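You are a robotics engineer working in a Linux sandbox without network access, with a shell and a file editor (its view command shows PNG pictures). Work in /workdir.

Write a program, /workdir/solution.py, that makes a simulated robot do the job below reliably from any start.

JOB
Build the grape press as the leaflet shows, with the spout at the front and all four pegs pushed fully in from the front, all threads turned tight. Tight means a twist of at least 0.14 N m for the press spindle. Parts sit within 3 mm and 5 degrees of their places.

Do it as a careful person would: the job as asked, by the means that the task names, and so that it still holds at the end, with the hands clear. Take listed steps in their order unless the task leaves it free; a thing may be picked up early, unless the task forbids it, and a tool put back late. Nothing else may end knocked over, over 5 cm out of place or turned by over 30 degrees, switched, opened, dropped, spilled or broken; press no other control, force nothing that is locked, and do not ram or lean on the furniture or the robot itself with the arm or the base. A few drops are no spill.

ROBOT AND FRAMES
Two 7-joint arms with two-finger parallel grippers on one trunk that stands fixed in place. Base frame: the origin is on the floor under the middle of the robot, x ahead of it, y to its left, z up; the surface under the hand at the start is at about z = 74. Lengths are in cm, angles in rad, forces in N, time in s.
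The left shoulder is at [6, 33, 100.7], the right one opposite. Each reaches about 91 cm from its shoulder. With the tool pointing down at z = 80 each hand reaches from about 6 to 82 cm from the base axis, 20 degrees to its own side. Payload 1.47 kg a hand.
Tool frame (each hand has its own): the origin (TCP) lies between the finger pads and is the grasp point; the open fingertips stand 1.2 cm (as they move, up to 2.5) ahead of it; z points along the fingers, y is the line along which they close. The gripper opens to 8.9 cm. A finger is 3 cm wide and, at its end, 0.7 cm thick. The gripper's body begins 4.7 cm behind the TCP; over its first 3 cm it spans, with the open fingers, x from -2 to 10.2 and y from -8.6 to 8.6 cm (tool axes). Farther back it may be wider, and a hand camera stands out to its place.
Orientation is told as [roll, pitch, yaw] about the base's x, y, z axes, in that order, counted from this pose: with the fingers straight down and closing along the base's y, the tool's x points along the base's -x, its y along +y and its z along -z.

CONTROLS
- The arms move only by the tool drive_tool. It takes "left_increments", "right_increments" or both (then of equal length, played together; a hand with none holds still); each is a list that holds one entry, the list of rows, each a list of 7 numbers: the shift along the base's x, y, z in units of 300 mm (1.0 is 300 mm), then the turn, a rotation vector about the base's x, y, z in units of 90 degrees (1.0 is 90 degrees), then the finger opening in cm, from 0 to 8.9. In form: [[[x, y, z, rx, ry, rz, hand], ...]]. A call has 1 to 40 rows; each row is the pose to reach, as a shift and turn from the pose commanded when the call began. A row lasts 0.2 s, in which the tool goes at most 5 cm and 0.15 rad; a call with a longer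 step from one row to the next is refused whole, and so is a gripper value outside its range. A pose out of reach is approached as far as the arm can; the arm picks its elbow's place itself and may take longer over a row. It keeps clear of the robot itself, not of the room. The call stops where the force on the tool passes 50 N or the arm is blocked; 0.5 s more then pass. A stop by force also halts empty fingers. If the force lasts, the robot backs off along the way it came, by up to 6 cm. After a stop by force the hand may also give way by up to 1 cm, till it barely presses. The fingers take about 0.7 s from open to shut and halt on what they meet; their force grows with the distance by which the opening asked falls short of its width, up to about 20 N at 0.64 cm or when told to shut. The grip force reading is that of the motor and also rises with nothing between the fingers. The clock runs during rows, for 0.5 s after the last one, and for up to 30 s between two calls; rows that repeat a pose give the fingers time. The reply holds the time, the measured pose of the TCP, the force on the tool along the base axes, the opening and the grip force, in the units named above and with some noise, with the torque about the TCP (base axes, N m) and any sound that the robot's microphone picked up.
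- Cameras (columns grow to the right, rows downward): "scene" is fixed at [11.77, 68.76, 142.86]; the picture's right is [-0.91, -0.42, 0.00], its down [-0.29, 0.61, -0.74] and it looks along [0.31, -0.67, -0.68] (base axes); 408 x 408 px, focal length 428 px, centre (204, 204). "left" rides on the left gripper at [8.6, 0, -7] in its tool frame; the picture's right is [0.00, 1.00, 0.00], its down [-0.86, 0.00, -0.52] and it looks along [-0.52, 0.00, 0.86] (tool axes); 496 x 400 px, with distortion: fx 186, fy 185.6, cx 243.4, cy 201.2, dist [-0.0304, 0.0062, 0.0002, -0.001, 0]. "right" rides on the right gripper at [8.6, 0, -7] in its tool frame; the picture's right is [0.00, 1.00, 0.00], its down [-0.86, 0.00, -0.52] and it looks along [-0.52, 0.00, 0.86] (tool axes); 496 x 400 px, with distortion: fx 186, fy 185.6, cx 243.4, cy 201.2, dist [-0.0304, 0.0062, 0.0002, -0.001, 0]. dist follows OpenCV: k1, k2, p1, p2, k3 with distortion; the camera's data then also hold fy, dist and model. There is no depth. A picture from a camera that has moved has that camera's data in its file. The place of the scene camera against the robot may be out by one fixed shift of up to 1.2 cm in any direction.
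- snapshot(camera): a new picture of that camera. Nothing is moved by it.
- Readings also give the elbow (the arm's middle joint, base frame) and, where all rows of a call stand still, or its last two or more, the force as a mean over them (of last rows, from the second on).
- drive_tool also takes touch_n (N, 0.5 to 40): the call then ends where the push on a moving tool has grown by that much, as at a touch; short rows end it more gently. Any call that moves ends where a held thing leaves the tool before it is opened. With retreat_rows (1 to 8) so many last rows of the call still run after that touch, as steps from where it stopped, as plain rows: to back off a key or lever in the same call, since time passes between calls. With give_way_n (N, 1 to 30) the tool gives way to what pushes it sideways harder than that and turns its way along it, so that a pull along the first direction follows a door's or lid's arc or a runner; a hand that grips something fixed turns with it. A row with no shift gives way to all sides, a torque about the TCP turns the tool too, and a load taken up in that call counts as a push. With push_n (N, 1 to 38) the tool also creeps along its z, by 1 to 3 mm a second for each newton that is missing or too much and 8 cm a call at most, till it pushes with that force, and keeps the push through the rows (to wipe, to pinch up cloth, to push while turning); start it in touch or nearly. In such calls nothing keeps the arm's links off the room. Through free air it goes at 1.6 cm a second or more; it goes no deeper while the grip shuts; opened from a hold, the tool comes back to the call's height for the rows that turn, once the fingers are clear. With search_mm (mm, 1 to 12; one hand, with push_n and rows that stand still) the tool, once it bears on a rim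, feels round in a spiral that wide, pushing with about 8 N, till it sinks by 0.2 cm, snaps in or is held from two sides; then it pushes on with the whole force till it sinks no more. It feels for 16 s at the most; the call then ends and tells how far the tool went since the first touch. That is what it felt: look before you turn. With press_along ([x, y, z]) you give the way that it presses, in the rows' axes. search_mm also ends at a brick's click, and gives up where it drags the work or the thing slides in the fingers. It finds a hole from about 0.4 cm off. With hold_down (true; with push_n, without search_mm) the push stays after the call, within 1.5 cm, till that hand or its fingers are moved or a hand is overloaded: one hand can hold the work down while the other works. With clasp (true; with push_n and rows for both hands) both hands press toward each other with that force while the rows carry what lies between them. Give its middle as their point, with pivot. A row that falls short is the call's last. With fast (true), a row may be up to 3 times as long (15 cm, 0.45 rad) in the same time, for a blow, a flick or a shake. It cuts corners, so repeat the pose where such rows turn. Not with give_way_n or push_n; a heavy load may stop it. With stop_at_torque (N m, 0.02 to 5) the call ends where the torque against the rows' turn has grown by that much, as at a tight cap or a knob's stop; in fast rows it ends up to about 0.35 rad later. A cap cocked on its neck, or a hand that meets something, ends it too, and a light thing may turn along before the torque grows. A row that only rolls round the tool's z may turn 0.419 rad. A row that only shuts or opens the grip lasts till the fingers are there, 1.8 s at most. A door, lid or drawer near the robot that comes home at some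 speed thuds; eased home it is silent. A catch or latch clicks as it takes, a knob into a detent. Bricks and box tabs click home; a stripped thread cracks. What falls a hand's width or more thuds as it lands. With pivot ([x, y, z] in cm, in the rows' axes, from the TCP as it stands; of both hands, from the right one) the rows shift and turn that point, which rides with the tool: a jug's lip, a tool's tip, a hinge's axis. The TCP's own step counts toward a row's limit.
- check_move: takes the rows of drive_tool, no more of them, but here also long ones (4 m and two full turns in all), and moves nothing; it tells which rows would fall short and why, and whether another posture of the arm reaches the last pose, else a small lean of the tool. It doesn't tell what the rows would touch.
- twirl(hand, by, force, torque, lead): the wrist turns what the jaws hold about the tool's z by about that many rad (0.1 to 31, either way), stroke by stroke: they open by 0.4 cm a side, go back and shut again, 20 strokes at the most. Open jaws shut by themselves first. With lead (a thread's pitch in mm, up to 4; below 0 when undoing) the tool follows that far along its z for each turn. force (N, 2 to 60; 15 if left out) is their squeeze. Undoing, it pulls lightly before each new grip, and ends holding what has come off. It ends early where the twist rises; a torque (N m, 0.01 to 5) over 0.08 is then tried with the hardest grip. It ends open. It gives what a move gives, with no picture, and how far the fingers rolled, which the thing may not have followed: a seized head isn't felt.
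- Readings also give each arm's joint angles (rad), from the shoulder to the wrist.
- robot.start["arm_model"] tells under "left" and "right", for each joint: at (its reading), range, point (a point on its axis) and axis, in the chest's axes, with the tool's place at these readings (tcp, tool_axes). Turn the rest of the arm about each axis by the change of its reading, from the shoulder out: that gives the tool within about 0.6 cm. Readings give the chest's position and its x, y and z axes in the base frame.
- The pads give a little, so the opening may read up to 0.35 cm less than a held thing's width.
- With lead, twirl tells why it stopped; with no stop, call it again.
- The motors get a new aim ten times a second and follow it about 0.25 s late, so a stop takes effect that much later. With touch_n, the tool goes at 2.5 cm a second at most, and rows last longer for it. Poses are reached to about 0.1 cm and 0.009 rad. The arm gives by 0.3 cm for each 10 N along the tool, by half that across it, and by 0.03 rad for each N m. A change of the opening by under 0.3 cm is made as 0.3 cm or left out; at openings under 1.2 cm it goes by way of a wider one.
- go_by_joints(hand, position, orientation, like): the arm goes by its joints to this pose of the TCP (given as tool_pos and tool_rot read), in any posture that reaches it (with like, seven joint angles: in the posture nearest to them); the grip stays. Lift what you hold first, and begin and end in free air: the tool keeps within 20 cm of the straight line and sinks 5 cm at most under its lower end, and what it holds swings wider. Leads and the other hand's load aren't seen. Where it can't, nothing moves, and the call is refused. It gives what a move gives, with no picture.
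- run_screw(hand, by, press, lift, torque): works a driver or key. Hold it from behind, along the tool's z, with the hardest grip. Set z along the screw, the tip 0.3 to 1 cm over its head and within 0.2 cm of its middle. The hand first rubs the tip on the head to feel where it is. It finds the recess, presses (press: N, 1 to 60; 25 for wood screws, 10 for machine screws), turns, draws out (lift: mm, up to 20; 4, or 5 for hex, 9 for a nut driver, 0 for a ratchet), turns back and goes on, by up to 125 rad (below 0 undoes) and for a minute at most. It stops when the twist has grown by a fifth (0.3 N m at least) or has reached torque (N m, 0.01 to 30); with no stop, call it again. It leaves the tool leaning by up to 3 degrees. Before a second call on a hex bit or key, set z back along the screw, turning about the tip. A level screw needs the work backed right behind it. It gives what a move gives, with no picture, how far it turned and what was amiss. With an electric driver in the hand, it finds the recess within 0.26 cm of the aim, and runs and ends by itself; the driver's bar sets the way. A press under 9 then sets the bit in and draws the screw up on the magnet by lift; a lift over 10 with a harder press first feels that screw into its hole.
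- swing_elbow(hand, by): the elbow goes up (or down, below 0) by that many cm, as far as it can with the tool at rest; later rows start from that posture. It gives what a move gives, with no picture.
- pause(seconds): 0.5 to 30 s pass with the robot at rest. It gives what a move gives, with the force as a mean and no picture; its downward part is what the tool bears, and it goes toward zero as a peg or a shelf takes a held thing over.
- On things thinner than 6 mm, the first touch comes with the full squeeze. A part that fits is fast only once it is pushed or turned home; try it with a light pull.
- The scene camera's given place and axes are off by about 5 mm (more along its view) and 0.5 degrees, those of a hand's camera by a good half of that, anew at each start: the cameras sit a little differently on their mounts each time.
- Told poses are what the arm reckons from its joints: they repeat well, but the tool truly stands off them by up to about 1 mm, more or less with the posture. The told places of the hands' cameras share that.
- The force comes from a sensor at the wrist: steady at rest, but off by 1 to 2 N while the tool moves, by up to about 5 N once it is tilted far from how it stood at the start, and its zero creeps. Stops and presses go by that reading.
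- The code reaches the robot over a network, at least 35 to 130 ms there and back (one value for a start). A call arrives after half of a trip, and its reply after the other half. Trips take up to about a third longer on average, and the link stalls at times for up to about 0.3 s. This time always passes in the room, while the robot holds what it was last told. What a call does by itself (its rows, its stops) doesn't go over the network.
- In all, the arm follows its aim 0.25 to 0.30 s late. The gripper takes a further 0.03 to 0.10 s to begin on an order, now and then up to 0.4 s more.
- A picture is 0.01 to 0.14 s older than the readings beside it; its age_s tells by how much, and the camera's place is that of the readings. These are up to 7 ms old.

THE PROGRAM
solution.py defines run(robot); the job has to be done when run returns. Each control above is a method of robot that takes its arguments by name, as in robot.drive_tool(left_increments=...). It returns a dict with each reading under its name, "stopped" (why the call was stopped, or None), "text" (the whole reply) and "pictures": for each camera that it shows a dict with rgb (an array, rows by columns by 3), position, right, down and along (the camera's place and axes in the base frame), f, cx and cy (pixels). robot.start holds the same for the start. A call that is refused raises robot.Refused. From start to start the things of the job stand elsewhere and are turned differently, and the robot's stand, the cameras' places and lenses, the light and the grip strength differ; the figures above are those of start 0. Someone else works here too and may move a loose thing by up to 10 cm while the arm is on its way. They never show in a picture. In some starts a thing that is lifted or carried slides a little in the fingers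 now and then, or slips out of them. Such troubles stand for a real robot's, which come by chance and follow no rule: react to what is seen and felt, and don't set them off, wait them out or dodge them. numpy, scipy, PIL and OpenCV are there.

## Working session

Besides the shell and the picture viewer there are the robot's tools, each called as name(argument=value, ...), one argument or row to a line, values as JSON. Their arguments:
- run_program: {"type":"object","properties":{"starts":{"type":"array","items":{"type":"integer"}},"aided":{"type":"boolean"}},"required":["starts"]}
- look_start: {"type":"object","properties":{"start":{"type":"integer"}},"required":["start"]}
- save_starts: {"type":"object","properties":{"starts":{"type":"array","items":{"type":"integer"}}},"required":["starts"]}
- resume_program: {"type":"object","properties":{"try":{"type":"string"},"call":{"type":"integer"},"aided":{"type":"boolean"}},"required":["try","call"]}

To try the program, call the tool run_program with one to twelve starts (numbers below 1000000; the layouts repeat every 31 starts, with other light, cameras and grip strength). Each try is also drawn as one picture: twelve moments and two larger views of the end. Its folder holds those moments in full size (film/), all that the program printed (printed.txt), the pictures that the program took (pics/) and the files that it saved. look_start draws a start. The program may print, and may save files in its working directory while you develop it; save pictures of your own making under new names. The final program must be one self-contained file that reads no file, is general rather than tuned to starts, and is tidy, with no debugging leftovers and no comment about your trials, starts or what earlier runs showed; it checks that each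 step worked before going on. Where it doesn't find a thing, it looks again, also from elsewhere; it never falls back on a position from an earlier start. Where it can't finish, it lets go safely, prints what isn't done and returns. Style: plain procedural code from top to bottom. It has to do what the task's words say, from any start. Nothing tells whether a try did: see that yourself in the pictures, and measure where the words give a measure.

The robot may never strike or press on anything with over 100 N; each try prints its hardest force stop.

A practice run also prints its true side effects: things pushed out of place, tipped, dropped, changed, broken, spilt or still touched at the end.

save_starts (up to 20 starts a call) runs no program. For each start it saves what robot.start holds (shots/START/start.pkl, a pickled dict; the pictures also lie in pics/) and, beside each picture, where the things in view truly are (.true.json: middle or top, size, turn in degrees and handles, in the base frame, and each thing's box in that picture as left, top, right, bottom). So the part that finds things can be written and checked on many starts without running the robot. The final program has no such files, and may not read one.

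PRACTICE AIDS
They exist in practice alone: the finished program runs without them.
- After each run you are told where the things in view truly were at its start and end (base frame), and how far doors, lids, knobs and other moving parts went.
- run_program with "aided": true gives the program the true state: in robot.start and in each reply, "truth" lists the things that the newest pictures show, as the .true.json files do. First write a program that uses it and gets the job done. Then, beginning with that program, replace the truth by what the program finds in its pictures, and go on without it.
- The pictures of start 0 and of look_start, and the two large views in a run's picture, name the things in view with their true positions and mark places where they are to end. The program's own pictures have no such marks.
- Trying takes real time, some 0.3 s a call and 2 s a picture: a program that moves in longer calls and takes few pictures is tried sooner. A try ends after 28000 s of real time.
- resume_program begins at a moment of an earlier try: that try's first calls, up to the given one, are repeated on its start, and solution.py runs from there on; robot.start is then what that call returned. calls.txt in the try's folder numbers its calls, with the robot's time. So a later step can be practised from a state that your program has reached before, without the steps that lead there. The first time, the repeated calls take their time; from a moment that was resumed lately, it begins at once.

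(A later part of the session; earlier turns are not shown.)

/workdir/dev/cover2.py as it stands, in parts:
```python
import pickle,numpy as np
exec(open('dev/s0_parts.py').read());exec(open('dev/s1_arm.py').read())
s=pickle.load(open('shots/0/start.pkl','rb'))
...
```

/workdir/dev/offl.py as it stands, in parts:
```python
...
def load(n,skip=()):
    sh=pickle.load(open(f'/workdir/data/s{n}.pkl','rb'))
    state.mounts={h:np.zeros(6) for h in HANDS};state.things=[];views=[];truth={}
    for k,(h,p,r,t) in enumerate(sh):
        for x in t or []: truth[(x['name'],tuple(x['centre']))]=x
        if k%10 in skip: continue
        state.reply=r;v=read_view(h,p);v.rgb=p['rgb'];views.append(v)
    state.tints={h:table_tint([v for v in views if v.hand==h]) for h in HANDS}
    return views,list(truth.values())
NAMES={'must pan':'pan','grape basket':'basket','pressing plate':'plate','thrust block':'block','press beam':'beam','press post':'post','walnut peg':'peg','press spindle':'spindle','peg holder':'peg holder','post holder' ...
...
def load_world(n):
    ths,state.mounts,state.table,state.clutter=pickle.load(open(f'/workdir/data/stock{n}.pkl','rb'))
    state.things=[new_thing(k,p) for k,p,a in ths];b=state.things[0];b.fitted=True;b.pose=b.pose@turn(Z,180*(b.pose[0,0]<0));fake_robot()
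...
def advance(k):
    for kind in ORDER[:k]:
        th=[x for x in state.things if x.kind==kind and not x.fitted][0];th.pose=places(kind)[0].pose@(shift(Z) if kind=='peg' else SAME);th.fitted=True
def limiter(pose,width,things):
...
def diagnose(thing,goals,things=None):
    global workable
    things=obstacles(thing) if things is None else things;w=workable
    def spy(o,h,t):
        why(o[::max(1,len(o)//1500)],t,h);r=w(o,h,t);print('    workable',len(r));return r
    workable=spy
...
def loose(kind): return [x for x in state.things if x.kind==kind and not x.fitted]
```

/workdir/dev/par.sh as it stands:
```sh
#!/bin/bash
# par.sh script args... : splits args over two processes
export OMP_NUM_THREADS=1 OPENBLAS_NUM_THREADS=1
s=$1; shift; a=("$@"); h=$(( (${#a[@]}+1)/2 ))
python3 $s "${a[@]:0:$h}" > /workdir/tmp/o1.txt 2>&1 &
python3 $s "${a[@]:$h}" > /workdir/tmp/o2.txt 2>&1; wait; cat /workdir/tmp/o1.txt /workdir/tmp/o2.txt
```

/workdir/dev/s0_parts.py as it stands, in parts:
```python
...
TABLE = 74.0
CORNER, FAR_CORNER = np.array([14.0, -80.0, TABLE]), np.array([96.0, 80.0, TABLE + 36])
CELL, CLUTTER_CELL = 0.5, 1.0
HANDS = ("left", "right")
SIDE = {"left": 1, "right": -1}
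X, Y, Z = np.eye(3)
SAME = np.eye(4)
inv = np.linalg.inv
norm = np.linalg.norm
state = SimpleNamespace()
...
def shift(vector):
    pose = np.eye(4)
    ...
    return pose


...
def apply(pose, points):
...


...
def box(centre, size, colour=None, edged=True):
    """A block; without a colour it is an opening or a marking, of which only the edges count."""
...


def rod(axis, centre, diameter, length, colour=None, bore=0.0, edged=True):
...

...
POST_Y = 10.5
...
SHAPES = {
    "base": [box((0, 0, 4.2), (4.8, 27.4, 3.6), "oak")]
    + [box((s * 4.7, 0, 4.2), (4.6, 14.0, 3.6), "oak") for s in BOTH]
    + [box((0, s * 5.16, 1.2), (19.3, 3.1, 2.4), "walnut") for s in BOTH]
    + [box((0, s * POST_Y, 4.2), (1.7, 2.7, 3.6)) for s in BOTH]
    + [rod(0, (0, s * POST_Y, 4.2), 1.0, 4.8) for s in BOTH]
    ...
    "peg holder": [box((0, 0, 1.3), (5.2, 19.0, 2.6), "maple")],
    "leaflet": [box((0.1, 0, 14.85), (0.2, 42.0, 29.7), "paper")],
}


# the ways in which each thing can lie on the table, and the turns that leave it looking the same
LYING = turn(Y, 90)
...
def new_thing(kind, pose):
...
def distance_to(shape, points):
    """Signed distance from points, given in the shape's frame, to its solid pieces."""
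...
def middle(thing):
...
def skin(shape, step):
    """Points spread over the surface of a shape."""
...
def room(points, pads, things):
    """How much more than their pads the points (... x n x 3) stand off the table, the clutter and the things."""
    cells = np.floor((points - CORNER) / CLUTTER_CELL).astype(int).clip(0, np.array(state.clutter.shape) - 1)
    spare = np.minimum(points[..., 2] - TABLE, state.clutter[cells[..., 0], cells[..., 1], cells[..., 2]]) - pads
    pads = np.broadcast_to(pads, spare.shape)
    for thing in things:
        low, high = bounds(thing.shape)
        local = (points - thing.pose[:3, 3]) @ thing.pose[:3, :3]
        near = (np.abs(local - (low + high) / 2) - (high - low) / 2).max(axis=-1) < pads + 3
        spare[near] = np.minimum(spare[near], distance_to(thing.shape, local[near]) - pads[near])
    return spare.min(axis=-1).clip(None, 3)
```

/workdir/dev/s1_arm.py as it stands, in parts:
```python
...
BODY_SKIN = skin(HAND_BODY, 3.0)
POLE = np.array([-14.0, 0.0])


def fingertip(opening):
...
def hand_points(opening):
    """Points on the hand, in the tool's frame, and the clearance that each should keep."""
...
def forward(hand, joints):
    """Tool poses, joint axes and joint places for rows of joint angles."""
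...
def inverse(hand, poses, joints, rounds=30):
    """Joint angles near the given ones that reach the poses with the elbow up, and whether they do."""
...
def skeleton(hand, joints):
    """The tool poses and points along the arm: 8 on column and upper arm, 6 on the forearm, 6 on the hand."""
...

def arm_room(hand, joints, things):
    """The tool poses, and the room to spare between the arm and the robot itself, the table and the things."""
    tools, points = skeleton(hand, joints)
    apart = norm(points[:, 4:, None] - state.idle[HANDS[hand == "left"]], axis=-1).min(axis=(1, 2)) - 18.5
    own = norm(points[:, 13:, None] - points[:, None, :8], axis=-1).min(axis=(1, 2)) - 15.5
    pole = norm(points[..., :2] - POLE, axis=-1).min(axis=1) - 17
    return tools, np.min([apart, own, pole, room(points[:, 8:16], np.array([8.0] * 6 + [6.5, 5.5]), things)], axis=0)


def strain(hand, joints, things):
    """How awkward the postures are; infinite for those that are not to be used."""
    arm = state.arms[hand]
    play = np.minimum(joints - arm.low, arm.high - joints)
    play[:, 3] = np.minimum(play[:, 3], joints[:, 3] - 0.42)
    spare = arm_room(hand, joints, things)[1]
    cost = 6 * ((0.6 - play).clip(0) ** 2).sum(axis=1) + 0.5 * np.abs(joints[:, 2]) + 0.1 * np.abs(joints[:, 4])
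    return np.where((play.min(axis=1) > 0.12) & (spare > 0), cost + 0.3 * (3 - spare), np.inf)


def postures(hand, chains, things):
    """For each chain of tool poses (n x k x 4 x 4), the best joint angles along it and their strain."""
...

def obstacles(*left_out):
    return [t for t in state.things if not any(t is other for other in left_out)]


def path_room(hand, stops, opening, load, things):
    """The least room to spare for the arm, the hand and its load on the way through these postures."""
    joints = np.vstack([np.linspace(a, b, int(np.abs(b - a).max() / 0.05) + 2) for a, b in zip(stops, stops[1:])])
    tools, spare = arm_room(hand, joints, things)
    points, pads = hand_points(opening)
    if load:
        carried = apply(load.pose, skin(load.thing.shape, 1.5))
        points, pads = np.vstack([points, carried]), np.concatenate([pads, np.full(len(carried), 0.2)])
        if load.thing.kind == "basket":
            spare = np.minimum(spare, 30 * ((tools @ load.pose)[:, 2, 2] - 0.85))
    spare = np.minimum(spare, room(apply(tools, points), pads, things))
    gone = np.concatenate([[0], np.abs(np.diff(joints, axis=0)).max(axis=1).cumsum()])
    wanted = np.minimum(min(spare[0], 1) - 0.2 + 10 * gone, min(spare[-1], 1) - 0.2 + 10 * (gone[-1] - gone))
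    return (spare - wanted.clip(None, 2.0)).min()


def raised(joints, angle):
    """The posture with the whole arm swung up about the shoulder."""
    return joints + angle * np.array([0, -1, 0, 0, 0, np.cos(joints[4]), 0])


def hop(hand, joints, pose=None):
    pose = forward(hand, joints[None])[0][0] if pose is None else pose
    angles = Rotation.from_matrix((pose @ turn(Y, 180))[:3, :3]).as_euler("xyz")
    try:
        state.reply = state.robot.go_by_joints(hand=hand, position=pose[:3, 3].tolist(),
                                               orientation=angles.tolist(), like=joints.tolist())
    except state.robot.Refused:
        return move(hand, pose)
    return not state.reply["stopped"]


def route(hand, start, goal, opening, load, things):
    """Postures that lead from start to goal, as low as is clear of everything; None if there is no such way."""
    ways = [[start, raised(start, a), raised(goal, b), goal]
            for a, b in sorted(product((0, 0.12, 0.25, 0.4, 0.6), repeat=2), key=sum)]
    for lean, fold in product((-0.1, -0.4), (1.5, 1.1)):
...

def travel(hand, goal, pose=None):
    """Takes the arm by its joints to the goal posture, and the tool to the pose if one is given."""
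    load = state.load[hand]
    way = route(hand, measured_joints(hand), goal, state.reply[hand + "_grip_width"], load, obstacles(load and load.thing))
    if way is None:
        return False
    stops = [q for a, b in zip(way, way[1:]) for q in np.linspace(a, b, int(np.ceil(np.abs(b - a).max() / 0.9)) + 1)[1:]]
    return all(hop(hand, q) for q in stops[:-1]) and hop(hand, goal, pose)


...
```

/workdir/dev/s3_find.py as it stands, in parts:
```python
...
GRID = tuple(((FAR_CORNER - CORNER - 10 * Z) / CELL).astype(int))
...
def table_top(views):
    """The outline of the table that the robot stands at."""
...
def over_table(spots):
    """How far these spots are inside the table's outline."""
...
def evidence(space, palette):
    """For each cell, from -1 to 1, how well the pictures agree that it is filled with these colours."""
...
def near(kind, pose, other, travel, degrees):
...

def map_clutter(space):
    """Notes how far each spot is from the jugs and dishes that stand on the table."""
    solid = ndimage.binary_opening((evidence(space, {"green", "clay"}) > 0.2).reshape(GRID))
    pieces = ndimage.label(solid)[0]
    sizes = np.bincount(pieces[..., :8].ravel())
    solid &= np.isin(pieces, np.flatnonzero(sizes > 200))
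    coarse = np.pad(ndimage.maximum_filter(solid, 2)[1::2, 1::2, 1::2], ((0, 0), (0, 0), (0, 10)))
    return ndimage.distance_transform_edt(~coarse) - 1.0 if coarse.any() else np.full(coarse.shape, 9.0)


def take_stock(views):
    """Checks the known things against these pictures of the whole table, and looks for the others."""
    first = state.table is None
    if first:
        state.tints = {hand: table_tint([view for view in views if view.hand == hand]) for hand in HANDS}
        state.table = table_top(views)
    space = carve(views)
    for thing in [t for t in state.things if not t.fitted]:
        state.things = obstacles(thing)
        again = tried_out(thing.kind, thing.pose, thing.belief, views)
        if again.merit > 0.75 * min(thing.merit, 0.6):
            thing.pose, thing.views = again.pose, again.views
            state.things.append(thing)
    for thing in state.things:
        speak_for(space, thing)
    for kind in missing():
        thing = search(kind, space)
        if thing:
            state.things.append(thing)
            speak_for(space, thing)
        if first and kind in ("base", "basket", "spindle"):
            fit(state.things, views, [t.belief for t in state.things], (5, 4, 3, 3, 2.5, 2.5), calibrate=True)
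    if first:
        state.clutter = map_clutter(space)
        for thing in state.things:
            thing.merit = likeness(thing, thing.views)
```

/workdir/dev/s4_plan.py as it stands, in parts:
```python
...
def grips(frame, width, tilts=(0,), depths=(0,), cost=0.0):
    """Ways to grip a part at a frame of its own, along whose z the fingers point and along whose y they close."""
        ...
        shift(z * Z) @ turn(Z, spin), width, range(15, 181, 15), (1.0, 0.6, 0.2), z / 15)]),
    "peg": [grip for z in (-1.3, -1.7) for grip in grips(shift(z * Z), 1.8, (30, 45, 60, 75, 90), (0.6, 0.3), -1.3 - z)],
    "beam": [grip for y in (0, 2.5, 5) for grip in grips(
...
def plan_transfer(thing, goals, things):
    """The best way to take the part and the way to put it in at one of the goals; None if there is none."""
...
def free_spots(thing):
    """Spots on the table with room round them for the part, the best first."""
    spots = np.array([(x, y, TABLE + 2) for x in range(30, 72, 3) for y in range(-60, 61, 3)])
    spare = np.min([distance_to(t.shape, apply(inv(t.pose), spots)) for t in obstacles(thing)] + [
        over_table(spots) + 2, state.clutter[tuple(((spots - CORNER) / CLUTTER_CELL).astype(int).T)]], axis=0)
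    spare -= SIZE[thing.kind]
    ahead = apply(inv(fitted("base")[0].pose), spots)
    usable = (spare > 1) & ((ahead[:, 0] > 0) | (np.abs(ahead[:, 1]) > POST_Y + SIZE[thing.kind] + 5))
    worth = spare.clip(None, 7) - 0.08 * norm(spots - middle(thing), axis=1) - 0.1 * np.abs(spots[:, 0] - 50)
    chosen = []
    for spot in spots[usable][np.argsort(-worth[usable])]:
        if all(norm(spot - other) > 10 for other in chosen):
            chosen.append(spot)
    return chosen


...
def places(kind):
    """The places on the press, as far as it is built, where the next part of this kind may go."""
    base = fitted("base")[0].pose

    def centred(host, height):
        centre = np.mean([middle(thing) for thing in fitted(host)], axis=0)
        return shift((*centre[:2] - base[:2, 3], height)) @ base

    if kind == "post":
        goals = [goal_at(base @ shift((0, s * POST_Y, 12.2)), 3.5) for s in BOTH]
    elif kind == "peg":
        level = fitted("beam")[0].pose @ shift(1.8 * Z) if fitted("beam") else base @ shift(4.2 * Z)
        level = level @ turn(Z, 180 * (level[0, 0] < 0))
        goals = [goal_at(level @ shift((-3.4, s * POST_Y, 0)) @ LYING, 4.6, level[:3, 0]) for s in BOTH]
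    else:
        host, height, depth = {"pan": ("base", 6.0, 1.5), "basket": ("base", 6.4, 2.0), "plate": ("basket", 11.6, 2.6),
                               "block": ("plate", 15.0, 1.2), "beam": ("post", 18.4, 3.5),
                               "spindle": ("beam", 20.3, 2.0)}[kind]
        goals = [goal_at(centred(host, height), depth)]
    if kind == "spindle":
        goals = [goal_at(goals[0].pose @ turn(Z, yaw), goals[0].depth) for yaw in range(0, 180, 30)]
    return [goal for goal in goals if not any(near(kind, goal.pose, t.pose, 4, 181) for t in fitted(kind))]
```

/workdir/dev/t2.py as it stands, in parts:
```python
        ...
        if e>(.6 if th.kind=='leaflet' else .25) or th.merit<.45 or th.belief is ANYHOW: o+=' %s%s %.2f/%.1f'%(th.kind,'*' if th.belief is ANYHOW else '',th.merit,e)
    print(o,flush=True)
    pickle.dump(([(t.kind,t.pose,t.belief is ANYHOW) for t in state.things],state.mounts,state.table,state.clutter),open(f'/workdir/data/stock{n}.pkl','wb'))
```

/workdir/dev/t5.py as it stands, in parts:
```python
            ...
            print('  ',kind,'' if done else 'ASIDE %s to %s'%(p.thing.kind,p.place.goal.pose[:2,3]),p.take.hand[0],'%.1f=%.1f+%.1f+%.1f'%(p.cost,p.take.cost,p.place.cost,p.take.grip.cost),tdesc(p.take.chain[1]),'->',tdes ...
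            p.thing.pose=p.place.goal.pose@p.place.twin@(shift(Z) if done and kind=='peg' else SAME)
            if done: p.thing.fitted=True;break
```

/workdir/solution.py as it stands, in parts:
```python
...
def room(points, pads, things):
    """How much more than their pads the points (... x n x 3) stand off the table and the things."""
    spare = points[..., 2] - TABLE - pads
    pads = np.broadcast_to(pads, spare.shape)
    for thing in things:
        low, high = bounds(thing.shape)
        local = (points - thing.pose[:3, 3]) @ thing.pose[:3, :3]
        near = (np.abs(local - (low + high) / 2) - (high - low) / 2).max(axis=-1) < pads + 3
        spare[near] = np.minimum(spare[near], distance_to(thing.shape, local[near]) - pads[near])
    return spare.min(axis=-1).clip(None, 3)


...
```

```bash
cd /workdir; cat > tmp/tr.py <<'E'
import pickle,json,glob,numpy as np
for n in range(31):
    T={}
    for f in glob.glob(f'shots/{n}/pics/*.true.json'):
        j=json.load(open(f))
        L=j if isinstance(j,list) else j.get('things',j)
        for t in L: T[(t['name'],tuple(t['centre']))]=t
    ph=[t for t in T.values() if t['name']=='post holder']
    if not ph: print(n,'no holder');continue
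    b=np.array(ph[0]['centre'][:2])-(9.5,29)
    o=f'{n} base {b.round(0)}'
    for t in sorted(T.values(),key=lambda t:t['name']):
        if t['name'] in('walnut peg','press leaflet','post holder'): continue
        o+=f" {t['name'].split()[-1][:4] if t['name']!='peg holder' else 'PEGH'}({t['centre'][0]:.0f},{t['centre'][1]:.0f}"+(f",t{t['tilt']}" if 'tilt' in t else '')+(f",y{t['yaw']:.0f}" if t['name']=='peg holder' else '')+')'
    print(o)
E
python3 tmp/tr.py
```

```text
0 base [ 50. -12.] bask(60,-24,t0) pan(42,-37,t0) PEGH(35,12,t0,y-122) beam(48,28,t0) post(32,31,t90) post(68,7,t90) spin(70,21,t0) plat(39,-60,t0) bloc(58,-48,t0)
1 base [45. -2.] bask(51,-23,t0) pan(32,-23,t0) PEGH(31,26,t0,y-115) beam(55,47,t0) post(67,26,t90) post(57,-8,t90) spin(50,8,t0) plat(41,-44,t0) bloc(57,-36,t0)
2 base [ 45. -12.] bask(52,-38,t0) pan(33,-32,t0) PEGH(27,11,t0,y-77) beam(41,18,t0) post(30,34,t90) post(71,17,t90) spin(52,-2,t0) plat(46,-51,t0) bloc(68,-49,t0)
3 base [55.  8.] bask(68,-16,t0) pan(49,-13,t0) PEGH(37,37,t0,y-73) beam(54,46,t0) post(73,15,t90) post(58,24,t90) spin(40,8,t84) plat(37,-29,t0) bloc(68,-37,t0)
4 base [50.  3.] bask(55,-25,t0) pan(37,-16,t0) PEGH(36,22,t0,y-104) beam(50,37,t0) post(70,26,t0) post(74,40,t90) spin(68,1,t84) plat(37,-38,t0) bloc(57,-36,t0)
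5 base [50.  3.] bask(50,-30,t0) pan(34,-16,t0) PEGH(32,31,t0,y-101) beam(50,36,t0) post(66,8,t90) post(56,15,t0) spin(54,-6,t0) plat(45,-50,t0) bloc(66,-41,t0)
6 base [50.  3.] bask(50,-31,t0) pan(38,-14,t0) PEGH(37,21,t0,y-110) beam(48,49,t0) post(48,38,t0) post(62,4,t65) spin(61,-9,t84) plat(35,-30,t0) bloc(72,-39,t0)
7 base [50. -7.] bask(57,-30,t0) pan(39,-28,t0) PEGH(32,19,t0,y-92) beam(48,23,t0) post(35,-6,t90) post(35,38,t90) spin(68,-1,t84) plat(45,-48,t0) bloc(61,-19,t0)
8 base [45.  8.] bask(52,-11,t0) pan(34,-12,t0) PEGH(33,31,t0,y-107) beam(43,41,t0) post(63,38,t90) post(62,54,t90) spin(59,18,t84) plat(32,-33,t0) bloc(52,-25,t0)
9 base [50. -7.] bask(62,-24,t0) pan(40,-35,t0) PEGH(39,20,t0,y-111) beam(50,27,t0) post(66,-8,t90) post(38,5,t0) spin(70,35,t84) plat(52,-59,t0) bloc(65,-45,t0)
10 base [ 55. -12.] bask(71,-18,t0) pan(54,-32,t0) PEGH(40,12,t0,y-106) beam(51,23,t0) post(68,37,t90) post(59,31,t0) spin(50,-2,t0) plat(40,-37,t0) bloc(66,-41,t0)
11 base [45.  3.] bask(58,-16,t0) pan(33,-16,t0) PEGH(35,33,t0,y-79) beam(44,49,t0) post(51,14,t0) post(32,11,t90) spin(67,34,t84) plat(30,-37,t0) bloc(47,-16,t0)
12 base [56.  1.] bask(66,-23,t0) pan(44,-36,t0) PEGH(38,28,t0,y-68) beam(51,32,t0) post(75,31,t90) post(81,24,t90) spin(59,8,t0) plat(66,-38,t0) bloc(50,-15,t0)
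13 base [50. -7.] bask(64,-48,t0) pan(37,-28,t0) PEGH(38,20,t0,y-90) beam(48,24,t0) post(30,6,t90) post(69,32,t90) spin(61,2,t84) plat(47,-51,t0) bloc(66,-31,t0)
14 base [45.  8.] bask(60,-36,t0) pan(31,-11,t0) PEGH(35,37,t0,y-114) beam(45,42,t0) post(25,49,t90) post(62,24,t90) spin(36,21,t84) plat(49,-10,t0) bloc(63,-9,t0)
15 base [45. -2.] bask(58,-18,t0) pan(32,-28,t0) PEGH(34,28,t0,y-85) beam(46,27,t0) post(63,34,t90) post(33,11,t90) spin(31,-3,t84) plat(53,-41,t0) bloc(60,-31,t0)
16 base [45. -7.] bask(58,-31,t0) pan(36,-27,t0) PEGH(45,17,t0,y-98) beam(49,38,t0) post(62,34,t74) post(60,-1,t0) spin(29,16,t84) plat(42,-43,t0) bloc(64,-51,t0)
17 base [45. -2.] bask(50,-32,t0) pan(32,-24,t0) PEGH(31,24,t0,y-73) beam(44,26,t0) post(63,31,t0) post(56,1,t0) spin(59,10,t84) plat(31,-45,t0) bloc(61,-6,t0)
18 base [45. -2.] bask(58,-18,t0) pan(36,-27,t0) PEGH(28,20,t0,y-73) beam(44,32,t0) post(30,46,t90) post(68,39,t90) spin(53,10,t87) plat(54,-45,t0) bloc(58,-29,t0)
19 base [55. 18.] bask(51,-1,t0) pan(38,14,t0) PEGH(44,45,t0,y-90) beam(53,56,t0) post(35,46,t90) post(76,44,t90) spin(67,12,t84) plat(37,-9,t0) bloc(58,-29,t0)
20 base [50. -7.] bask(65,-8,t0) pan(46,-26,t0) PEGH(34,11,t0,y-85) beam(46,29,t0) post(55,9,t90) post(43,10,t0) spin(75,10,t0) plat(50,-44,t0) bloc(65,-37,t0)
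21 base [ 45. -12.] bask(54,-35,t0) pan(35,-32,t0) PEGH(27,12,t0,y-83) beam(41,19,t0) post(59,-8,t90) post(67,19,t90) spin(40,-0,t0) plat(36,-52,t0) bloc(52,-53,t0)
22 base [55.  8.] bask(62,-14,t0) pan(42,-14,t0) PEGH(43,40,t0,y-120) beam(55,39,t0) post(72,49,t0) post(40,18,t90) spin(77,35,t0) plat(57,-36,t0) bloc(44,-37,t0)
23 base [45. -2.] bask(52,-21,t0) pan(32,-24,t0) PEGH(35,20,t0,y-89) beam(43,28,t0) post(26,32,t90) post(63,11,t90) spin(32,1,t84) plat(54,-40,t0) bloc(60,-52,t0)
24 base [49. -8.] bask(58,-38,t0) pan(39,-33,t0) PEGH(31,21,t0,y-91) beam(48,22,t0) post(53,40,t90) post(66,18,t0) spin(62,7,t84) plat(64,-22,t0) bloc(45,-54,t0)
25 base [50. -7.] bask(47,-46,t0) pan(37,-27,t0) PEGH(31,21,t0,y-98) beam(47,30,t0) post(65,8,t90) post(61,23,t90) spin(65,-6,t84) plat(74,-40,t0) bloc(56,-24,t0)
26 base [ 45. -12.] bask(58,-27,t0) pan(33,-37,t0) PEGH(30,14,t0,y-76) beam(42,19,t0) post(50,2,t0) post(61,5,t90) spin(62,-7,t84) plat(43,-53,t0) bloc(54,-38,t0)
27 base [50. -7.] bask(35,-14,t0) pan(37,-32,t0) PEGH(38,24,t0,y-100) beam(49,27,t0) post(59,4,t0) post(64,-9,t0) spin(72,29,t84) plat(48,-47,t0) bloc(45,-18,t0)
28 base [50. -7.] bask(60,-43,t0) pan(53,-26,t0) PEGH(36,14,t0,y-100) beam(47,26,t0) post(61,-3,t0) post(68,23,t90) spin(35,-8,t84) plat(39,-51,t0) bloc(36,-41,t0)
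29 base [50. -7.] bask(62,-22,t0) pan(39,-36,t0) PEGH(39,15,t0,y-97) beam(49,30,t0) post(38,41,t90) post(29,22,t90) spin(70,23,t0) plat(50,-56,t0) bloc(60,-35,t0)
30 base [45. -4.] bask(57,-20,t0) pan(38,-28,t0) PEGH(30,29,t0,y-75) beam(42,25,t0) post(70,26,t90) post(64,44,t90) spin(57,5,t84) plat(41,-48,t0) bloc(64,-40,t0)
```

```bash
cd /workdir/dev; python3 - <<'E'
import re
def sub(f,a,b,n=1):
    s=open(f).read(); assert a in s,(f,a); open(f,'w').write(s.replace(a,b) if n==0 else s.replace(a,b,n))
sub('s0_parts.py','CELL, CLUTTER_CELL = 0.5, 1.0','CELL = 0.5')
sub('s0_parts.py','''    "leaflet": [box((0.1, 0, 14.85), (0.2, 42.0, 29.7), "paper")],
''','''    "leaflet": [box((0.1, 0, 14.85), (0.2, 42.0, 29.7), "paper")],
    "dish": [rod(2, (0, 0, 2.2), 15.5, 4.4, "clay")],
    "jug": [rod(2, (0, 0, 2.5), 13.0, 5.0, "green"), rod(2, (0, 0, 10.5), 21.0, 11.0, "green")],
    "unseen": [box((65, 0, 9.5), (90, 220, 19), "dark"), box((93, 0, 12.5), (34, 220, 25), "dark")],
''')
sub('s0_parts.py','''    """How much more than their pads the points (... x n x 3) stand off the table, the clutter and the things."""
    cells = np.floor((points - CORNER) / CLUTTER_CELL).astype(int).clip(0, np.array(state.clutter.shape) - 1)
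    spare = np.minimum(points[..., 2] - TABLE, state.clutter[cells[..., 0], cells[..., 1], cells[..., 2]]) - pads
''','''    """How much more than their pads the points (... x n x 3) stand off the table and the things."""
    spare = points[..., 2] - TABLE - pads
''')
sub('s0_parts.py','''        spare[near] = np.minimum(spare[near], distance_to(thing.shape, local[near]) - pads[near])''','''        if near.any():
            spare[near] = np.minimum(spare[near], distance_to(thing.shape, local[near]) - pads[near])''')
s=open('s1_arm.py').read()
a=s.index('def arm_room');b=s.index('def strain')
s=s[:a]+'''def arm_room(hand, joints, things):
    """The tool poses, the arm's room to spare toward the robot itself, and that toward the table and the things."""
    tools, points = skeleton(hand, joints)
    apart = norm(points[:, 4:, None] - state.idle[OTHER[hand]], axis=-1).min(axis=(1, 2)) - 18.5
    own = norm(points[:, 13:, None] - points[:, None, :8], axis=-1).min(axis=(1, 2)) - 15.5
    pole = norm(points[..., :2] - POLE, axis=-1).min(axis=1) - 17
    return tools, np.min([apart, own, pole], axis=0), room(points[:, 8:16], np.array([8.0] * 6 + [6.5, 5.5]), things)


'''+s[b:]
s=s.replace("spare = arm_room(hand, joints, things)[1]","spare = np.minimum(*arm_room(hand, joints, things)[1:])")
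a=s.index('def obstacles');b=s.index('def hop')
s=s[:a]+'''def obstacles(*left_out):
    return [t for t in state.things + state.clutter if not any(t is other for other in left_out)]


def path_room(hand, start, end, points, pads, things):
    """The least room to spare for the arm and these points of the hand on the way between two postures."""
    joints = np.linspace(start, end, int(np.abs(end - start).max() / 0.04) + 2)
    tools, inner, outer = arm_room(hand, joints, things)
    return min(inner.min() + CLEARANCE, outer.min(), room(apply(tools, points), pads, things).min())


def ways_out(hand, joints, *moving):
    """Postures to which the tool can rise or draw back from this one, each with the length of that way."""
    arm, pose = state.arms[hand], forward(hand, joints[None])[0][0]
    least = min(path_room(hand, joints, joints, *moving) - 0.2, 0.2)
    inward = (arm.points[0] - pose[:3, 3]) * (1, 1, 0)
    found = [(0, [joints])]
    for extra, way in enumerate((Z, Z - pose[:3, 2], Z + 0.6 * inward / norm(inward), Z - 0.6 * inward / norm(inward))):
        stops = [joints]
        for length in (4, 9, 15, 22, 30):
            (raised,), (reached,) = inverse(hand, (shift(length * way / norm(way)) @ pose)[None], stops[-1][None], 12)
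            if not reached or np.abs(raised - stops[-1]).max() > 0.8 or (np.abs(raised) > arm.high - 0.08)[0::2].any() \\
                    or path_room(hand, stops[-1], raised, *moving) < least:
                break
            stops = stops + [raised]
            found.append((length + 4 * extra, [joints, *stops[2:-1:2], raised]))
    return [(length, stops) for length, stops in found if path_room(hand, stops[-1], stops[-1], *moving) >= CLEARANCE]


def route(hand, start, goal, opening, load, things):
    """Postures that lead from start to goal, as low as is clear of everything; None if there is no such way."""
    points, pads = hand_points(opening)
    if load:
        carried = apply(load.pose, skin(load.thing.shape, 1.5))
        points, pads = np.vstack([points, carried]), np.concatenate([pads, np.full(len(carried), 0.3)])
    ends = sorted(product(*(ways_out(hand, joints, points, pads, things) for joints in (start, goal))),
                  key=lambda pair: pair[0][0] + pair[1][0] + 0.5 * abs(pair[0][0] - pair[1][0]))
    ways = [(out, [], back) for (_, out), (_, back) in ends[:60]]
    for (lean, fold), ((_, out), (_, back)) in product(((-0.1, 1.5), (-0.4, 1.5), (-0.1, 1.1)), ends[::len(ends) // 6 + 1]):
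        ways.append((out, [np.array([q[0], lean, 0, fold, *q[4:]]) for q in (out[-1], back[-1])], back))
    for out, high, back in ways:
        stops = [out[-1], *high, back[-1]]
        if all(upright(hand, a, b, load) and path_room(hand, a, b, points, pads, things) >= CLEARANCE
               for a, b in zip(stops, stops[1:])):
            return out + high + back[::-1]
    return None


def upright(hand, start, end, load):
    """Whether the basket, if that is the load, stays upright on the way between two postures."""
    if not load or load.thing.kind != "basket":
        return True
    return (forward(hand, np.linspace(start, end, 12))[0] @ load.pose)[:, 2, 2].min() > 0.85


'''+s[b:]
s=s.replace('POLE = np.array([-14.0, 0.0])\n','POLE = np.array([-14.0, 0.0])\nCLEARANCE = 1.5  # kept on the way from one place to another\n')
open('s1_arm.py','w').write(s)
sub('s0_parts.py','SIDE = {"left": 1, "right": -1}\n','SIDE = {"left": 1, "right": -1}\nOTHER = {"left": "right", "right": "left"}\n')
s=open('s3_find.py').read()
a=s.index('def map_clutter');b=s.index('def take_stock')
s=s[:a]+'''def find_clutter(space):
    """The dishes and jugs on the table, placed by their near sides, which the pictures show best."""
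    found = []
    for kind in ("dish", "jug"):
        solid = (evidence(space, PALETTE[kind]) > 0.2).reshape(GRID)[..., int(3.2 / CELL)]
        patches, count = ndimage.label(ndimage.binary_opening(solid, iterations=2))
        for patch in range(1, count + 1):
            spots = (np.argwhere(patches == patch) + 0.5) * CELL + CORNER[:2]
            if len(spots) * CELL ** 2 > 30:
                away = spots.mean(axis=0) - (45, 0)
                away /= norm(away)
                depth = (spots - spots.mean(axis=0)) @ away
                centre = spots.mean(axis=0) + away * (depth.min() + SHAPES[kind][0].half[0] - 0.5)
                found.append(new_thing(kind, shift((*centre, TABLE))))
    return found


'''+s[b:]
s=s.replace("state.clutter = map_clutter(space)","state.clutter = find_clutter(space)")
s=s.replace("        state.table = table_top(views)\n","        state.table, state.clutter = table_top(views), []\n")
s=s.replace("        state.things = obstacles(thing)\n","        state.things = [t for t in state.things if t is not thing]\n")
open('s3_find.py','w').write(s)
sub('s4_plan.py','''    spare = np.min([distance_to(t.shape, apply(inv(t.pose), spots)) for t in obstacles(thing)] + [
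        over_table(spots) + 2, state.clutter[tuple(((spots - CORNER) / CLUTTER_CELL).astype(int).T)]], axis=0)
''','''    spare = np.min([distance_to(t.shape, apply(inv(t.pose), spots)) for t in obstacles(thing)] + [over_table(spots) + 2], axis=0)
''')
sub('s4_plan.py','''    "peg": [grip for z in (-1.3, -1.7) for grip in grips(shift(z * Z), 1.8, (30, 45, 60, 75, 90), (0.6, 0.3), -1.3 - z)],''','''    "peg": [grip for z in (-1.3, -1.7, -2.1) for grip in grips(shift(z * Z), 1.8, (45, 60, 75, 90), (0.7, 0.4), -1.3 - z)],''')
sub('s4_plan.py','level @ shift((-3.4, s * POST_Y, 0)) @ LYING, 4.6,','level @ shift((-4.6, s * POST_Y, 0)) @ LYING, 3.2,')
sub('offl.py',"state.things=[];views=[]","state.things=[];state.clutter=[];views=[]")
sub('offl.py',"shift(Z) if kind=='peg'","shift(2.2*Z) if kind=='peg'")
sub('t5.py',"shift(Z) if done","shift(2.2*Z) if done")
sub('t2.py',"    print(o,flush=True)","    print(o,[(c.kind,c.pose[:2,3].round(1)) for c in state.clutter],[(t['name'],t['centre'][:2]) for t in tr if t['name'] not in NAMES],flush=True)")
E
timeout 560 ./par.sh t2.py 0 1 4 6 7 9 12 16 18 21 25 30
```

```text
L0 38s missing [] | [('dish', array([86.8, 42.4])), ('jug', array([ 86.1, -65.9]))] [('clay dish', [86.0, 41.0]), ('porch pitcher', [86.0, -67.0])]
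L1 40s missing [] | post* 0.59/0.2 [('dish', array([81.8, 52.1])), ('jug', array([ 81.7, -56.8]))] [('clay dish', [81.0, 51.0]), ('porch pitcher', [81.0, -57.0])]
L4 39s missing [] | post 0.43/0.1 [('dish', array([86.3, 57.2])), ('jug', array([ 87. , -51.1]))] [('porch pitcher', [86.0, -52.0])]
L6 39s missing [] | post* 0.49/0.1 post 0.37/0.0 [('dish', array([85.4, 56.9])), ('jug', array([ 87. , -51.6]))] [('porch pitcher', [86.0, -52.0])]
L7 38s missing [] | [('dish', array([86.5, 46.6])), ('jug', array([ 86.2, -61. ]))] [('clay dish', [86.0, 46.0]), ('porch pitcher', [86.0, -62.0])]
L9 36s missing [] | post 0.40/0.0 [('dish', array([86.5, 47.1])), ('jug', array([ 86.5, -61.6]))] [('clay dish', [86.0, 46.0]), ('porch pitcher', [86.0, -62.0])]
L12 37s missing [] | FLIP post* 0.57/0.2 [('dish', array([91.2, 52.3])), ('jug', array([ 90.9, -57.9]))] []
L16 39s missing [] | post* 0.49/0.2 spindle* 0.60/0.1 [('dish', array([81.6, 47.2])), ('jug', array([ 81.2, -61.4]))] [('clay dish', [81.0, 46.0]), ('porch pitcher', [81.0, -62.0])]
L18 40s missing [] | post* 0.59/0.2 spindle* 0.64/0.1 [('dish', array([80.7, 52. ])), ('jug', array([ 81.7, -56.9]))] [('clay dish', [81.0, 51.0]), ('porch pitcher', [81.0, -57.0])]
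L21 39s missing [] | [('dish', array([81.7, 42.4])), ('jug', array([ 81.5, -66.3]))] [('clay dish', [81.0, 41.0]), ('porch pitcher', [81.0, -67.0])]
L25 37s missing [] | post* 0.61/0.1 [('dish', array([86.7, 46.9])), ('jug', array([ 86.6, -61.6]))] [('clay dish', [86.0, 46.0]), ('porch pitcher', [86.0, -62.0])]
L30 36s missing [] | FLIP post* 0.59/0.3 [('dish', array([81.1, 52.1])), ('jug', array([ 81.8, -56.6]))] [('clay dish', [81.0, 51.0]), ('porch pitcher', [81.0, -57.0])]
```

```bash
cd /workdir/dev; timeout 570 ./par.sh t5.py 0 1 6 18; cat ../tmp/o1.txt ../tmp/o2.txt | tail -0
```

```text
{'pan': 20, 'basket': 2, 'plate': 2, 'block': 2, 'post': 295, 'peg': 48, 'beam': 60, 'spindle': 85}
L 0 [ 50.07 -11.91  77.5 ]
Traceback (most recent call last):
  File "/workdir/dev/t5.py", line 7, in <module>
    t=time.time();goals=places(kind);p=plan_step([x for x in state.things if x.kind==kind and not x.fitted],goals)
                                       ~~~~~~~~~^^^^^^^^^^^^^^^^^^^^^^^^^^^^^^^^^^^^^^^^^^^^^^^^^^^^^^^^^^^^^^^^^^
  File "s4_plan", line 158, in plan_step
  File "s4_plan", line 158, in <genexpr>
  File "s4_plan", line 122, in plan_transfer
  File "s1_arm", line 248, in route
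NameError: name 'raised' is not defined
{'pan': 20, 'basket': 2, 'plate': 2, 'block': 2, 'post': 295, 'peg': 48, 'beam': 60, 'spindle': 85}
L 6 [49.91  2.96 77.5 ]
   pan NO PLAN
Traceback (most recent call last):
  File "/workdir/dev/t5.py", line 7, in <module>
    t=time.time();goals=places(kind);p=plan_step([x for x in state.things if x.kind==kind and not x.fitted],goals)
                                       ~~~~~~~~~^^^^^^^^^^^^^^^^^^^^^^^^^^^^^^^^^^^^^^^^^^^^^^^^^^^^^^^^^^^^^^^^^^
  File "s4_plan", line 165, in plan_step
  File "s4_plan", line 122, in plan_transfer
  File "s1_arm", line 248, in route
NameError: name 'raised' is not defined
```

```bash
cd /workdir/dev; python3 - <<'E'
s=open('s1_arm.py').read()
a=s.rindex('def route');b=s.index('def travel')
s=s[:a]+s[b:]
open('s1_arm.py','w').write(s)
E
timeout 570 ./par.sh t5.py 0 1 6 18
```

```text
{'pan': 20, 'basket': 2, 'plate': 2, 'block': 2, 'post': 295, 'peg': 48, 'beam': 60, 'spindle': 85}
L 0 [ 50.07 -11.91  77.5 ]
   pan  r 1.3=0.4+0.0+0.4 tilt  8 dir -69 cam[0.9 0.4 0. ] -> tilt  8 dir 180 cam[-0. -1.  0.] 1s 
   basket  r 0.1=0.0+0.0+0.0 tilt  0 dir 153 cam[ 0.9  0.4 -0. ] -> tilt  0 dir -82 cam[ 0.7  0.7 -0. ] 1s 
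   plate  r 0.5=0.0+0.3+0.0 tilt  0 dir  30 cam[-0.7 -0.7 -0. ] -> tilt  0 dir -82 cam[ 0.3 -1.   0. ] 1s 
   block  r 0.4=0.3+0.0+0.0 tilt  0 dir -54 cam[ 0.2  1.  -0. ] -> tilt  0 dir -82 cam[-0.5  0.9 -0. ] 1s 
   post  l 2.3=0.3+0.5+0.8 tilt 30 dir-157 cam[ 0.8  0.3 -0.5] -> tilt 60 dir  -0 cam[ 0.5 -0.   0.9] 8s 
   post ASIDE spindle to [66. 42.] l 0.1=0.0+0.0+0.0 tilt  0 dir  33 cam[ 0. -1. -0.] -> tilt  0 dir-178 cam[ 0. -1. -0.] 9s 
   post  l 3.2=1.0+1.2+0.5 tilt 30 dir -91 cam[ 0.   0.9 -0.5] -> tilt 60 dir  -0 cam[ 0.5 -0.   0.9] 4s 
   peg  r 1.7=0.6+0.1+0.8 tilt 15 dir-119 cam[-0.8  0.5 -0. ] -> tilt 45 dir -90 cam[-1.  0. -0.] 6s 
   peg  r 2.3=0.6+0.2+0.8 tilt  1 dir -32 cam[ 0.8 -0.5  0. ] -> tilt 45 dir  90 cam[ 1. -0.  0.] 9s 
   beam  l 0.4=0.0+0.0+0.0 tilt  0 dir  90 cam[-0.1 -1.  -0. ] -> tilt  0 dir -82 cam[-0. -1.  0.] 2s 
   peg  r 1.6=0.6+0.0+0.8 tilt 15 dir-119 cam[-0.9  0.5 -0. ] -> tilt  0 dir -82 cam[-1.  0. -0.] 6s 
   peg  r 1.8=0.7+0.0+0.8 tilt  0 dir -33 cam[ 0.9 -0.5  0. ] -> tilt  0 dir -82 cam[ 1. -0.  0.] 2s 
   spindle  l 2.1=0.3+0.4+1.0 tilt 60 dir   2 cam[0.5 0.  0.9] -> tilt 60 dir -60 cam[ 0.2 -0.4  0.9] 1s 
L 1 [44.98 -2.15 77.5 ]
   pan ASIDE spindle to [ 57. -54.] r 0.4=0.2+0.0+0.0 tilt  0 dir  -3 cam[0.8 0.6 0. ] -> tilt  0 dir -99 cam[ 1.  -0.2 -0. ] 1s 
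   pan  r 1.5=0.7+0.0+0.4 tilt  9 dir 102 cam[1.  0.2 0. ] -> tilt  8 dir 180 cam[ 0.  1. -0.] 1s 
   basket  r 0.1=0.0+0.0+0.0 tilt  0 dir-137 cam[ 1.   0.2 -0. ] -> tilt  0 dir -31 cam[0.9 0.5 0. ] 1s 
   plate  r 0.6=0.0+0.3+0.0 tilt  0 dir -97 cam[ 0.1  1.  -0. ] -> tilt  0 dir -31 cam[-0.7  0.7 -0. ] 1s 
   block  r 0.4=0.3+0.0+0.0 tilt  0 dir -24 cam[-0.  1. -0.] -> tilt  0 dir -31 cam[-0.7  0.7 -0. ] 1s 
   post  r 2.1=0.2+0.7+0.7 tilt 15 dir  75 cam[0.3 0.9 0.3] -> tilt 75 dir  -0 cam[-0.3  0.  -1. ] 7s 
   post  l 2.5=0.3+0.9+0.8 tilt 16 dir -76 cam[-0.2 -1.   0.3] -> tilt 75 dir  -0 cam[-0.3  0.  -1. ] 3s 
   peg  r 2.5=0.8+0.3+0.8 tilt 15 dir  67 cam[ 0.9 -0.4 -0. ] -> tilt 45 dir  90 cam[ 1. -0.  0.] 8s 
   peg  l 2.5=0.9+0.6+0.8 tilt 30 dir-114 cam[ 0.9 -0.4  0. ] -> tilt 60 dir -90 cam[ 1. -0.  0.] 3s 
   beam  l 0.3=0.0+0.0+0.0 tilt  0 dir  94 cam[ 1.  -0.1 -0. ] -> tilt  0 dir -31 cam[-0. -1.  0.] 1s 
   peg  r 1.8=0.8+0.0+0.8 tilt  1 dir -25 cam[ 0.9 -0.4  0. ] -> tilt 15 dir -90 cam[ 1. -0.  0.] 4s 
   peg  r 2.1=0.9+0.0+0.8 tilt 15 dir  63 cam[ 0.9 -0.4  0. ] -> tilt 15 dir -90 cam[ 1. -0.  0.] 1s 
   spindle  r 0.2=0.0+0.0+0.0 tilt  0 dir  81 cam[ 1.  -0.2  0. ] -> tilt  0 dir -31 cam[ 0.5  0.9 -0. ] 1s 
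{'pan': 20, 'basket': 2, 'plate': 2, 'block': 2, 'post': 295, 'peg': 48, 'beam': 60, 'spindle': 85}
L 6 [49.91  2.96 77.5 ]
   pan NO PLAN
   basket ASIDE post to [ 57. -51.] r 1.5=0.0+0.3+0.8 tilt 14 dir  97 cam[0.9 0.4 0.1] -> tilt 30 dir -20 cam[ 0.8 -0.3  0.5] 4s 
   basket  r 0.2=0.0+0.0+0.0 tilt  0 dir-168 cam[-0.3 -0.9  0. ] -> tilt  0 dir -58 cam[ 0.3 -1.   0. ] 1s 
   plate  l 0.6=0.0+0.3+0.0 tilt  0 dir 145 cam[-0.9 -0.5  0. ] -> tilt  0 dir -58 cam[-0.5 -0.9  0. ] 1s 
   block  r 0.5=0.3+0.0+0.0 tilt  0 dir  -6 cam[ 0.  1. -0.] -> tilt  0 dir -58 cam[-0.7  0.7 -0. ] 1s 
   post  l 0.4=0.0+0.0+0.1 tilt 30 dir 163 cam[ 0.8 -0.3 -0.5] -> tilt 30 dir 180 cam[ 0.9 -0.  -0.5] 9s 
   post  r 2.1=0.3+0.6+0.8 tilt 30 dir -20 cam[ 0.8 -0.3  0.5] -> tilt 60 dir  -0 cam[-0.5  0.  -0.9] 2s 
   peg  r 2.2=0.6+0.2+0.8 tilt 15 dir  69 cam[ 0.9 -0.3  0. ] -> tilt 45 dir  90 cam[ 1. -0.  0.] 11s 
   peg  r 2.8=0.7+0.8+1.1 tilt 21 dir  24 cam[ 0.9 -0.4  0.3] -> tilt 33 dir -62 cam[1.  0.1 0.2] 3s 
   beam  l 0.3=0.0+0.0+0.0 tilt  0 dir  83 cam[ 1. -0.  0.] -> tilt  0 dir -58 cam[-0. -1.  0.] 1s 
   peg  r 1.6=0.6+0.0+0.8 tilt  0 dir -21 cam[-0.9  0.3 -0. ] -> tilt  0 dir -58 cam[-1.  0. -0.] 5s 
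   peg  r 1.8=0.7+0.0+0.8 tilt 15 dir  70 cam[ 0.9 -0.3  0. ] -> tilt  0 dir -58 cam[ 1. -0.  0.] 2s 
   spindle  r 4.0=1.3+0.7+1.3 tilt  8 dir-149 cam[ 0.8  0.5 -0.1] -> tilt 75 dir  -0 cam[ 0.3 -0.   1. ] 1s 
L 18 [44.83 -2.05 77.5 ]
   pan ASIDE pan to [ 34.81 -32.47] l 1.1=0.1+0.1+0.7 tilt  9 dir -39 cam[0.6 0.8 0. ] -> tilt  8 dir -84 cam[ 1.   0.1 -0. ] 6s 
   pan  l 1.8=0.9+0.0+0.4 tilt  8 dir -24 cam[ 0.4  0.9 -0. ] -> tilt  8 dir 180 cam[-0. -1.  0.] 1s 
   basket  r 0.1=0.0+0.0+0.0 tilt  0 dir 127 cam[-0.9  0.5  0. ] -> tilt  0 dir -65 cam[-1.   0.3 -0. ] 1s 
   plate  r 0.5=0.0+0.3+0.0 tilt  0 dir -39 cam[ 0.4  0.9 -0. ] -> tilt  0 dir -65 cam[-0.5  0.9 -0. ] 1s 
   block  r 0.4=0.3+0.0+0.0 tilt  0 dir -21 cam[-0.  1. -0.] -> tilt  0 dir -65 cam[-0.5  0.9 -0. ] 1s 
   post  l 2.1=0.2+0.5+0.8 tilt 30 dir-117 cam[ 0.4  0.8 -0.5] -> tilt 60 dir  -0 cam[ 0.5 -0.   0.9] 7s 
   post  l 3.2=1.0+0.5+0.9 tilt 30 dir  85 cam[ 0.1 -0.9 -0.5] -> tilt 60 dir  -0 cam[ 0.5 -0.   0.9] 2s 
   peg  r 1.8=0.7+0.1+0.8 tilt 16 dir  18 cam[0.9 0.3 0.3] -> tilt 33 dir -62 cam[1.  0.1 0.2] 7s 
   peg  l 2.2=0.8+0.1+1.1 tilt 34 dir  77 cam[1.  0.2 0.2] -> tilt 33 dir  62 cam[ 1.  -0.1  0.2] 6s 
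   beam  l 0.3=0.0+0.0+0.0 tilt  0 dir -91 cam[ 0.1  1.  -0. ] -> tilt  0 dir -65 cam[ 0.  1. -0.] 3s 
   peg  l 1.6=0.7+0.0+0.8 tilt 30 dir 107 cam[ 1.   0.3 -0. ] -> tilt 15 dir  90 cam[ 1. -0.  0.] 7s 
   peg  l 2.5=1.5+0.0+0.8 tilt 30 dir 108 cam[ 1.   0.3 -0. ] -> tilt  0 dir -65 cam[ 1. -0.  0.] 1s 
   spindle NO PLAN
```

```bash
cd /workdir/dev; cat > t8.py <<'E'
exec(open('/workdir/dev/offl.py').read())
load_world(6);pan=loose('pan')[0];goals=places('pan');print([(t.kind,middle(t)) for t in state.things])
diagnose(pan,goals)
for o in obstacles(pan):
    if o.kind in('post','spindle'):
        print(o.kind,middle(o),bool(plan_transfer(pan,goals,obstacles(pan,o))))
print('no both');diagnose(pan,goals,obstacles(pan,*loose('post'),*loose('spindle')))
load_world(18);print('L18');diagnose(loose('pan')[0],places('pan'))
advance(11);print(middle(loose('spindle')[0]),loose('spindle')[0].pose);diagnose(loose('spindle')[0],places('spindle'))
E
timeout 500 python3 t8.py
```

```text
[('base', array([49.91,  2.96, 77.5 ])), ('beam', array([47.54, 49.  , 75.9 ])), ('post holder', array([59.4 , 32.02, 75.9 ])), ('peg holder', array([36.98, 21.42, 75.3 ])), ('pan', array([ 38.56, -13.42,  75.  ])), ('basket', array([ 49.56, -31.22,  77.75])), ('leaflet', array([80.93,  6.55, 87.21])), ('plate', array([ 34.89, -29.9 ,  76.1 ])), ('post', array([62.4 ,  3.92, 78.8 ])), ('post', array([48.06, 37.71, 83.7 ])), ('spindle', array([61.28, -8.65, 75.23])), ('peg', array([33.68, 15.27, 76.42])), ('peg', array([36.83, 23.89, 76.46])), ('peg', array([35.23, 19.57, 76.44])), ('peg', array([38.42, 28.2 , 76.44])), ('block', array([ 72.02, -38.89,  75.15]))]
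  in the way [True] buried False
  plan False
post [62.4   3.92 78.8 ] False
post [48.06 37.71 83.7 ] False
spindle [61.28 -8.65 75.23] False
no both
  in the way [False] buried False
    options 20 clear 12 best [(0.74, 'table', 'tilt  8 dir -52 cam[-0.8 -0.6 -0. ]'), (0.74, 'table', 'tilt  8 dir -52 cam[0.8 0.6 0. ]'), (0.74, 'table', 'tilt  9 dir 128 cam[0.8 0.6 0. ]'), (0.74, 'table', 'tilt  9 dir 128 cam[-0.8 -0.6 -0. ]')]
    ik {'left': 12, 'right': 12}
    workable 24
    options 12 clear 0 best [(-0.16, 'base', 'tilt  8 dir 120 cam[0.9 0.5 0. ]'), (-0.16, 'base', 'tilt  8 dir 120 cam[-0.9 -0.5 -0. ]'), (-0.16, 'base', 'tilt  9 dir -60 cam[-0.9 -0.5 -0. ]'), (-0.16, 'base', 'tilt  9 dir -60 cam[0.9 0.5 0. ]')]
    workable 0
  plan False
L18
  in the way [False] buried False
    options 20 clear 20 best [(0.74, 'table', 'tilt  8 dir -99 cam[-1.   0.2 -0. ]'), (0.74, 'table', 'tilt  8 dir -99 cam[ 1.  -0.2  0. ]'), (0.74, 'table', 'tilt  8 dir 141 cam[0.6 0.8 0. ]'), (0.74, 'table', 'tilt  8 dir 141 cam[-0.6 -0.8 -0. ]')]
    ik {'left': 8, 'right': 14}
    workable 22
    options 16 clear 0 best [(-0.16, 'base', 'tilt  8 dir  60 cam[ 0.9 -0.5  0. ]'), (-0.16, 'base', 'tilt  8 dir  60 cam[-0.9  0.5 -0. ]'), (-0.16, 'base', 'tilt  9 dir -60 cam[-0.9 -0.5  0. ]'), (-0.16, 'base', 'tilt  9 dir -60 cam[ 0.9  0.5 -0. ]')]
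    workable 0
  plan False
[52.77  9.55 75.39] [[-0.07 -0.97  0.23 51.64]
 [ 0.1   0.23  0.97  4.85]
 [-0.99  0.09  0.08 74.99]
 [ 0.    0.    0.    1.  ]]
  in the way [False, False, False, False, False, False] buried False
    options 64 clear 2 best [(0.13, 'beam', 'tilt 11 dir-129 cam[ 0.2  1.  -0.2]'), (0.04, 'table', 'tilt 11 dir-129 cam[ 0.2  1.  -0.2]'), (-0.01, 'table', 'tilt 26 dir-114 cam[-0.2 -0.9  0.4]'), (-0.27, 'basket', 'tilt 11 dir-129 cam[-0.2 -1.   0.2]')]
    ik {'left': 0, 'right': 0}
    workable 0
    options 0 clear 0 best []
    workable 0
  plan False
```

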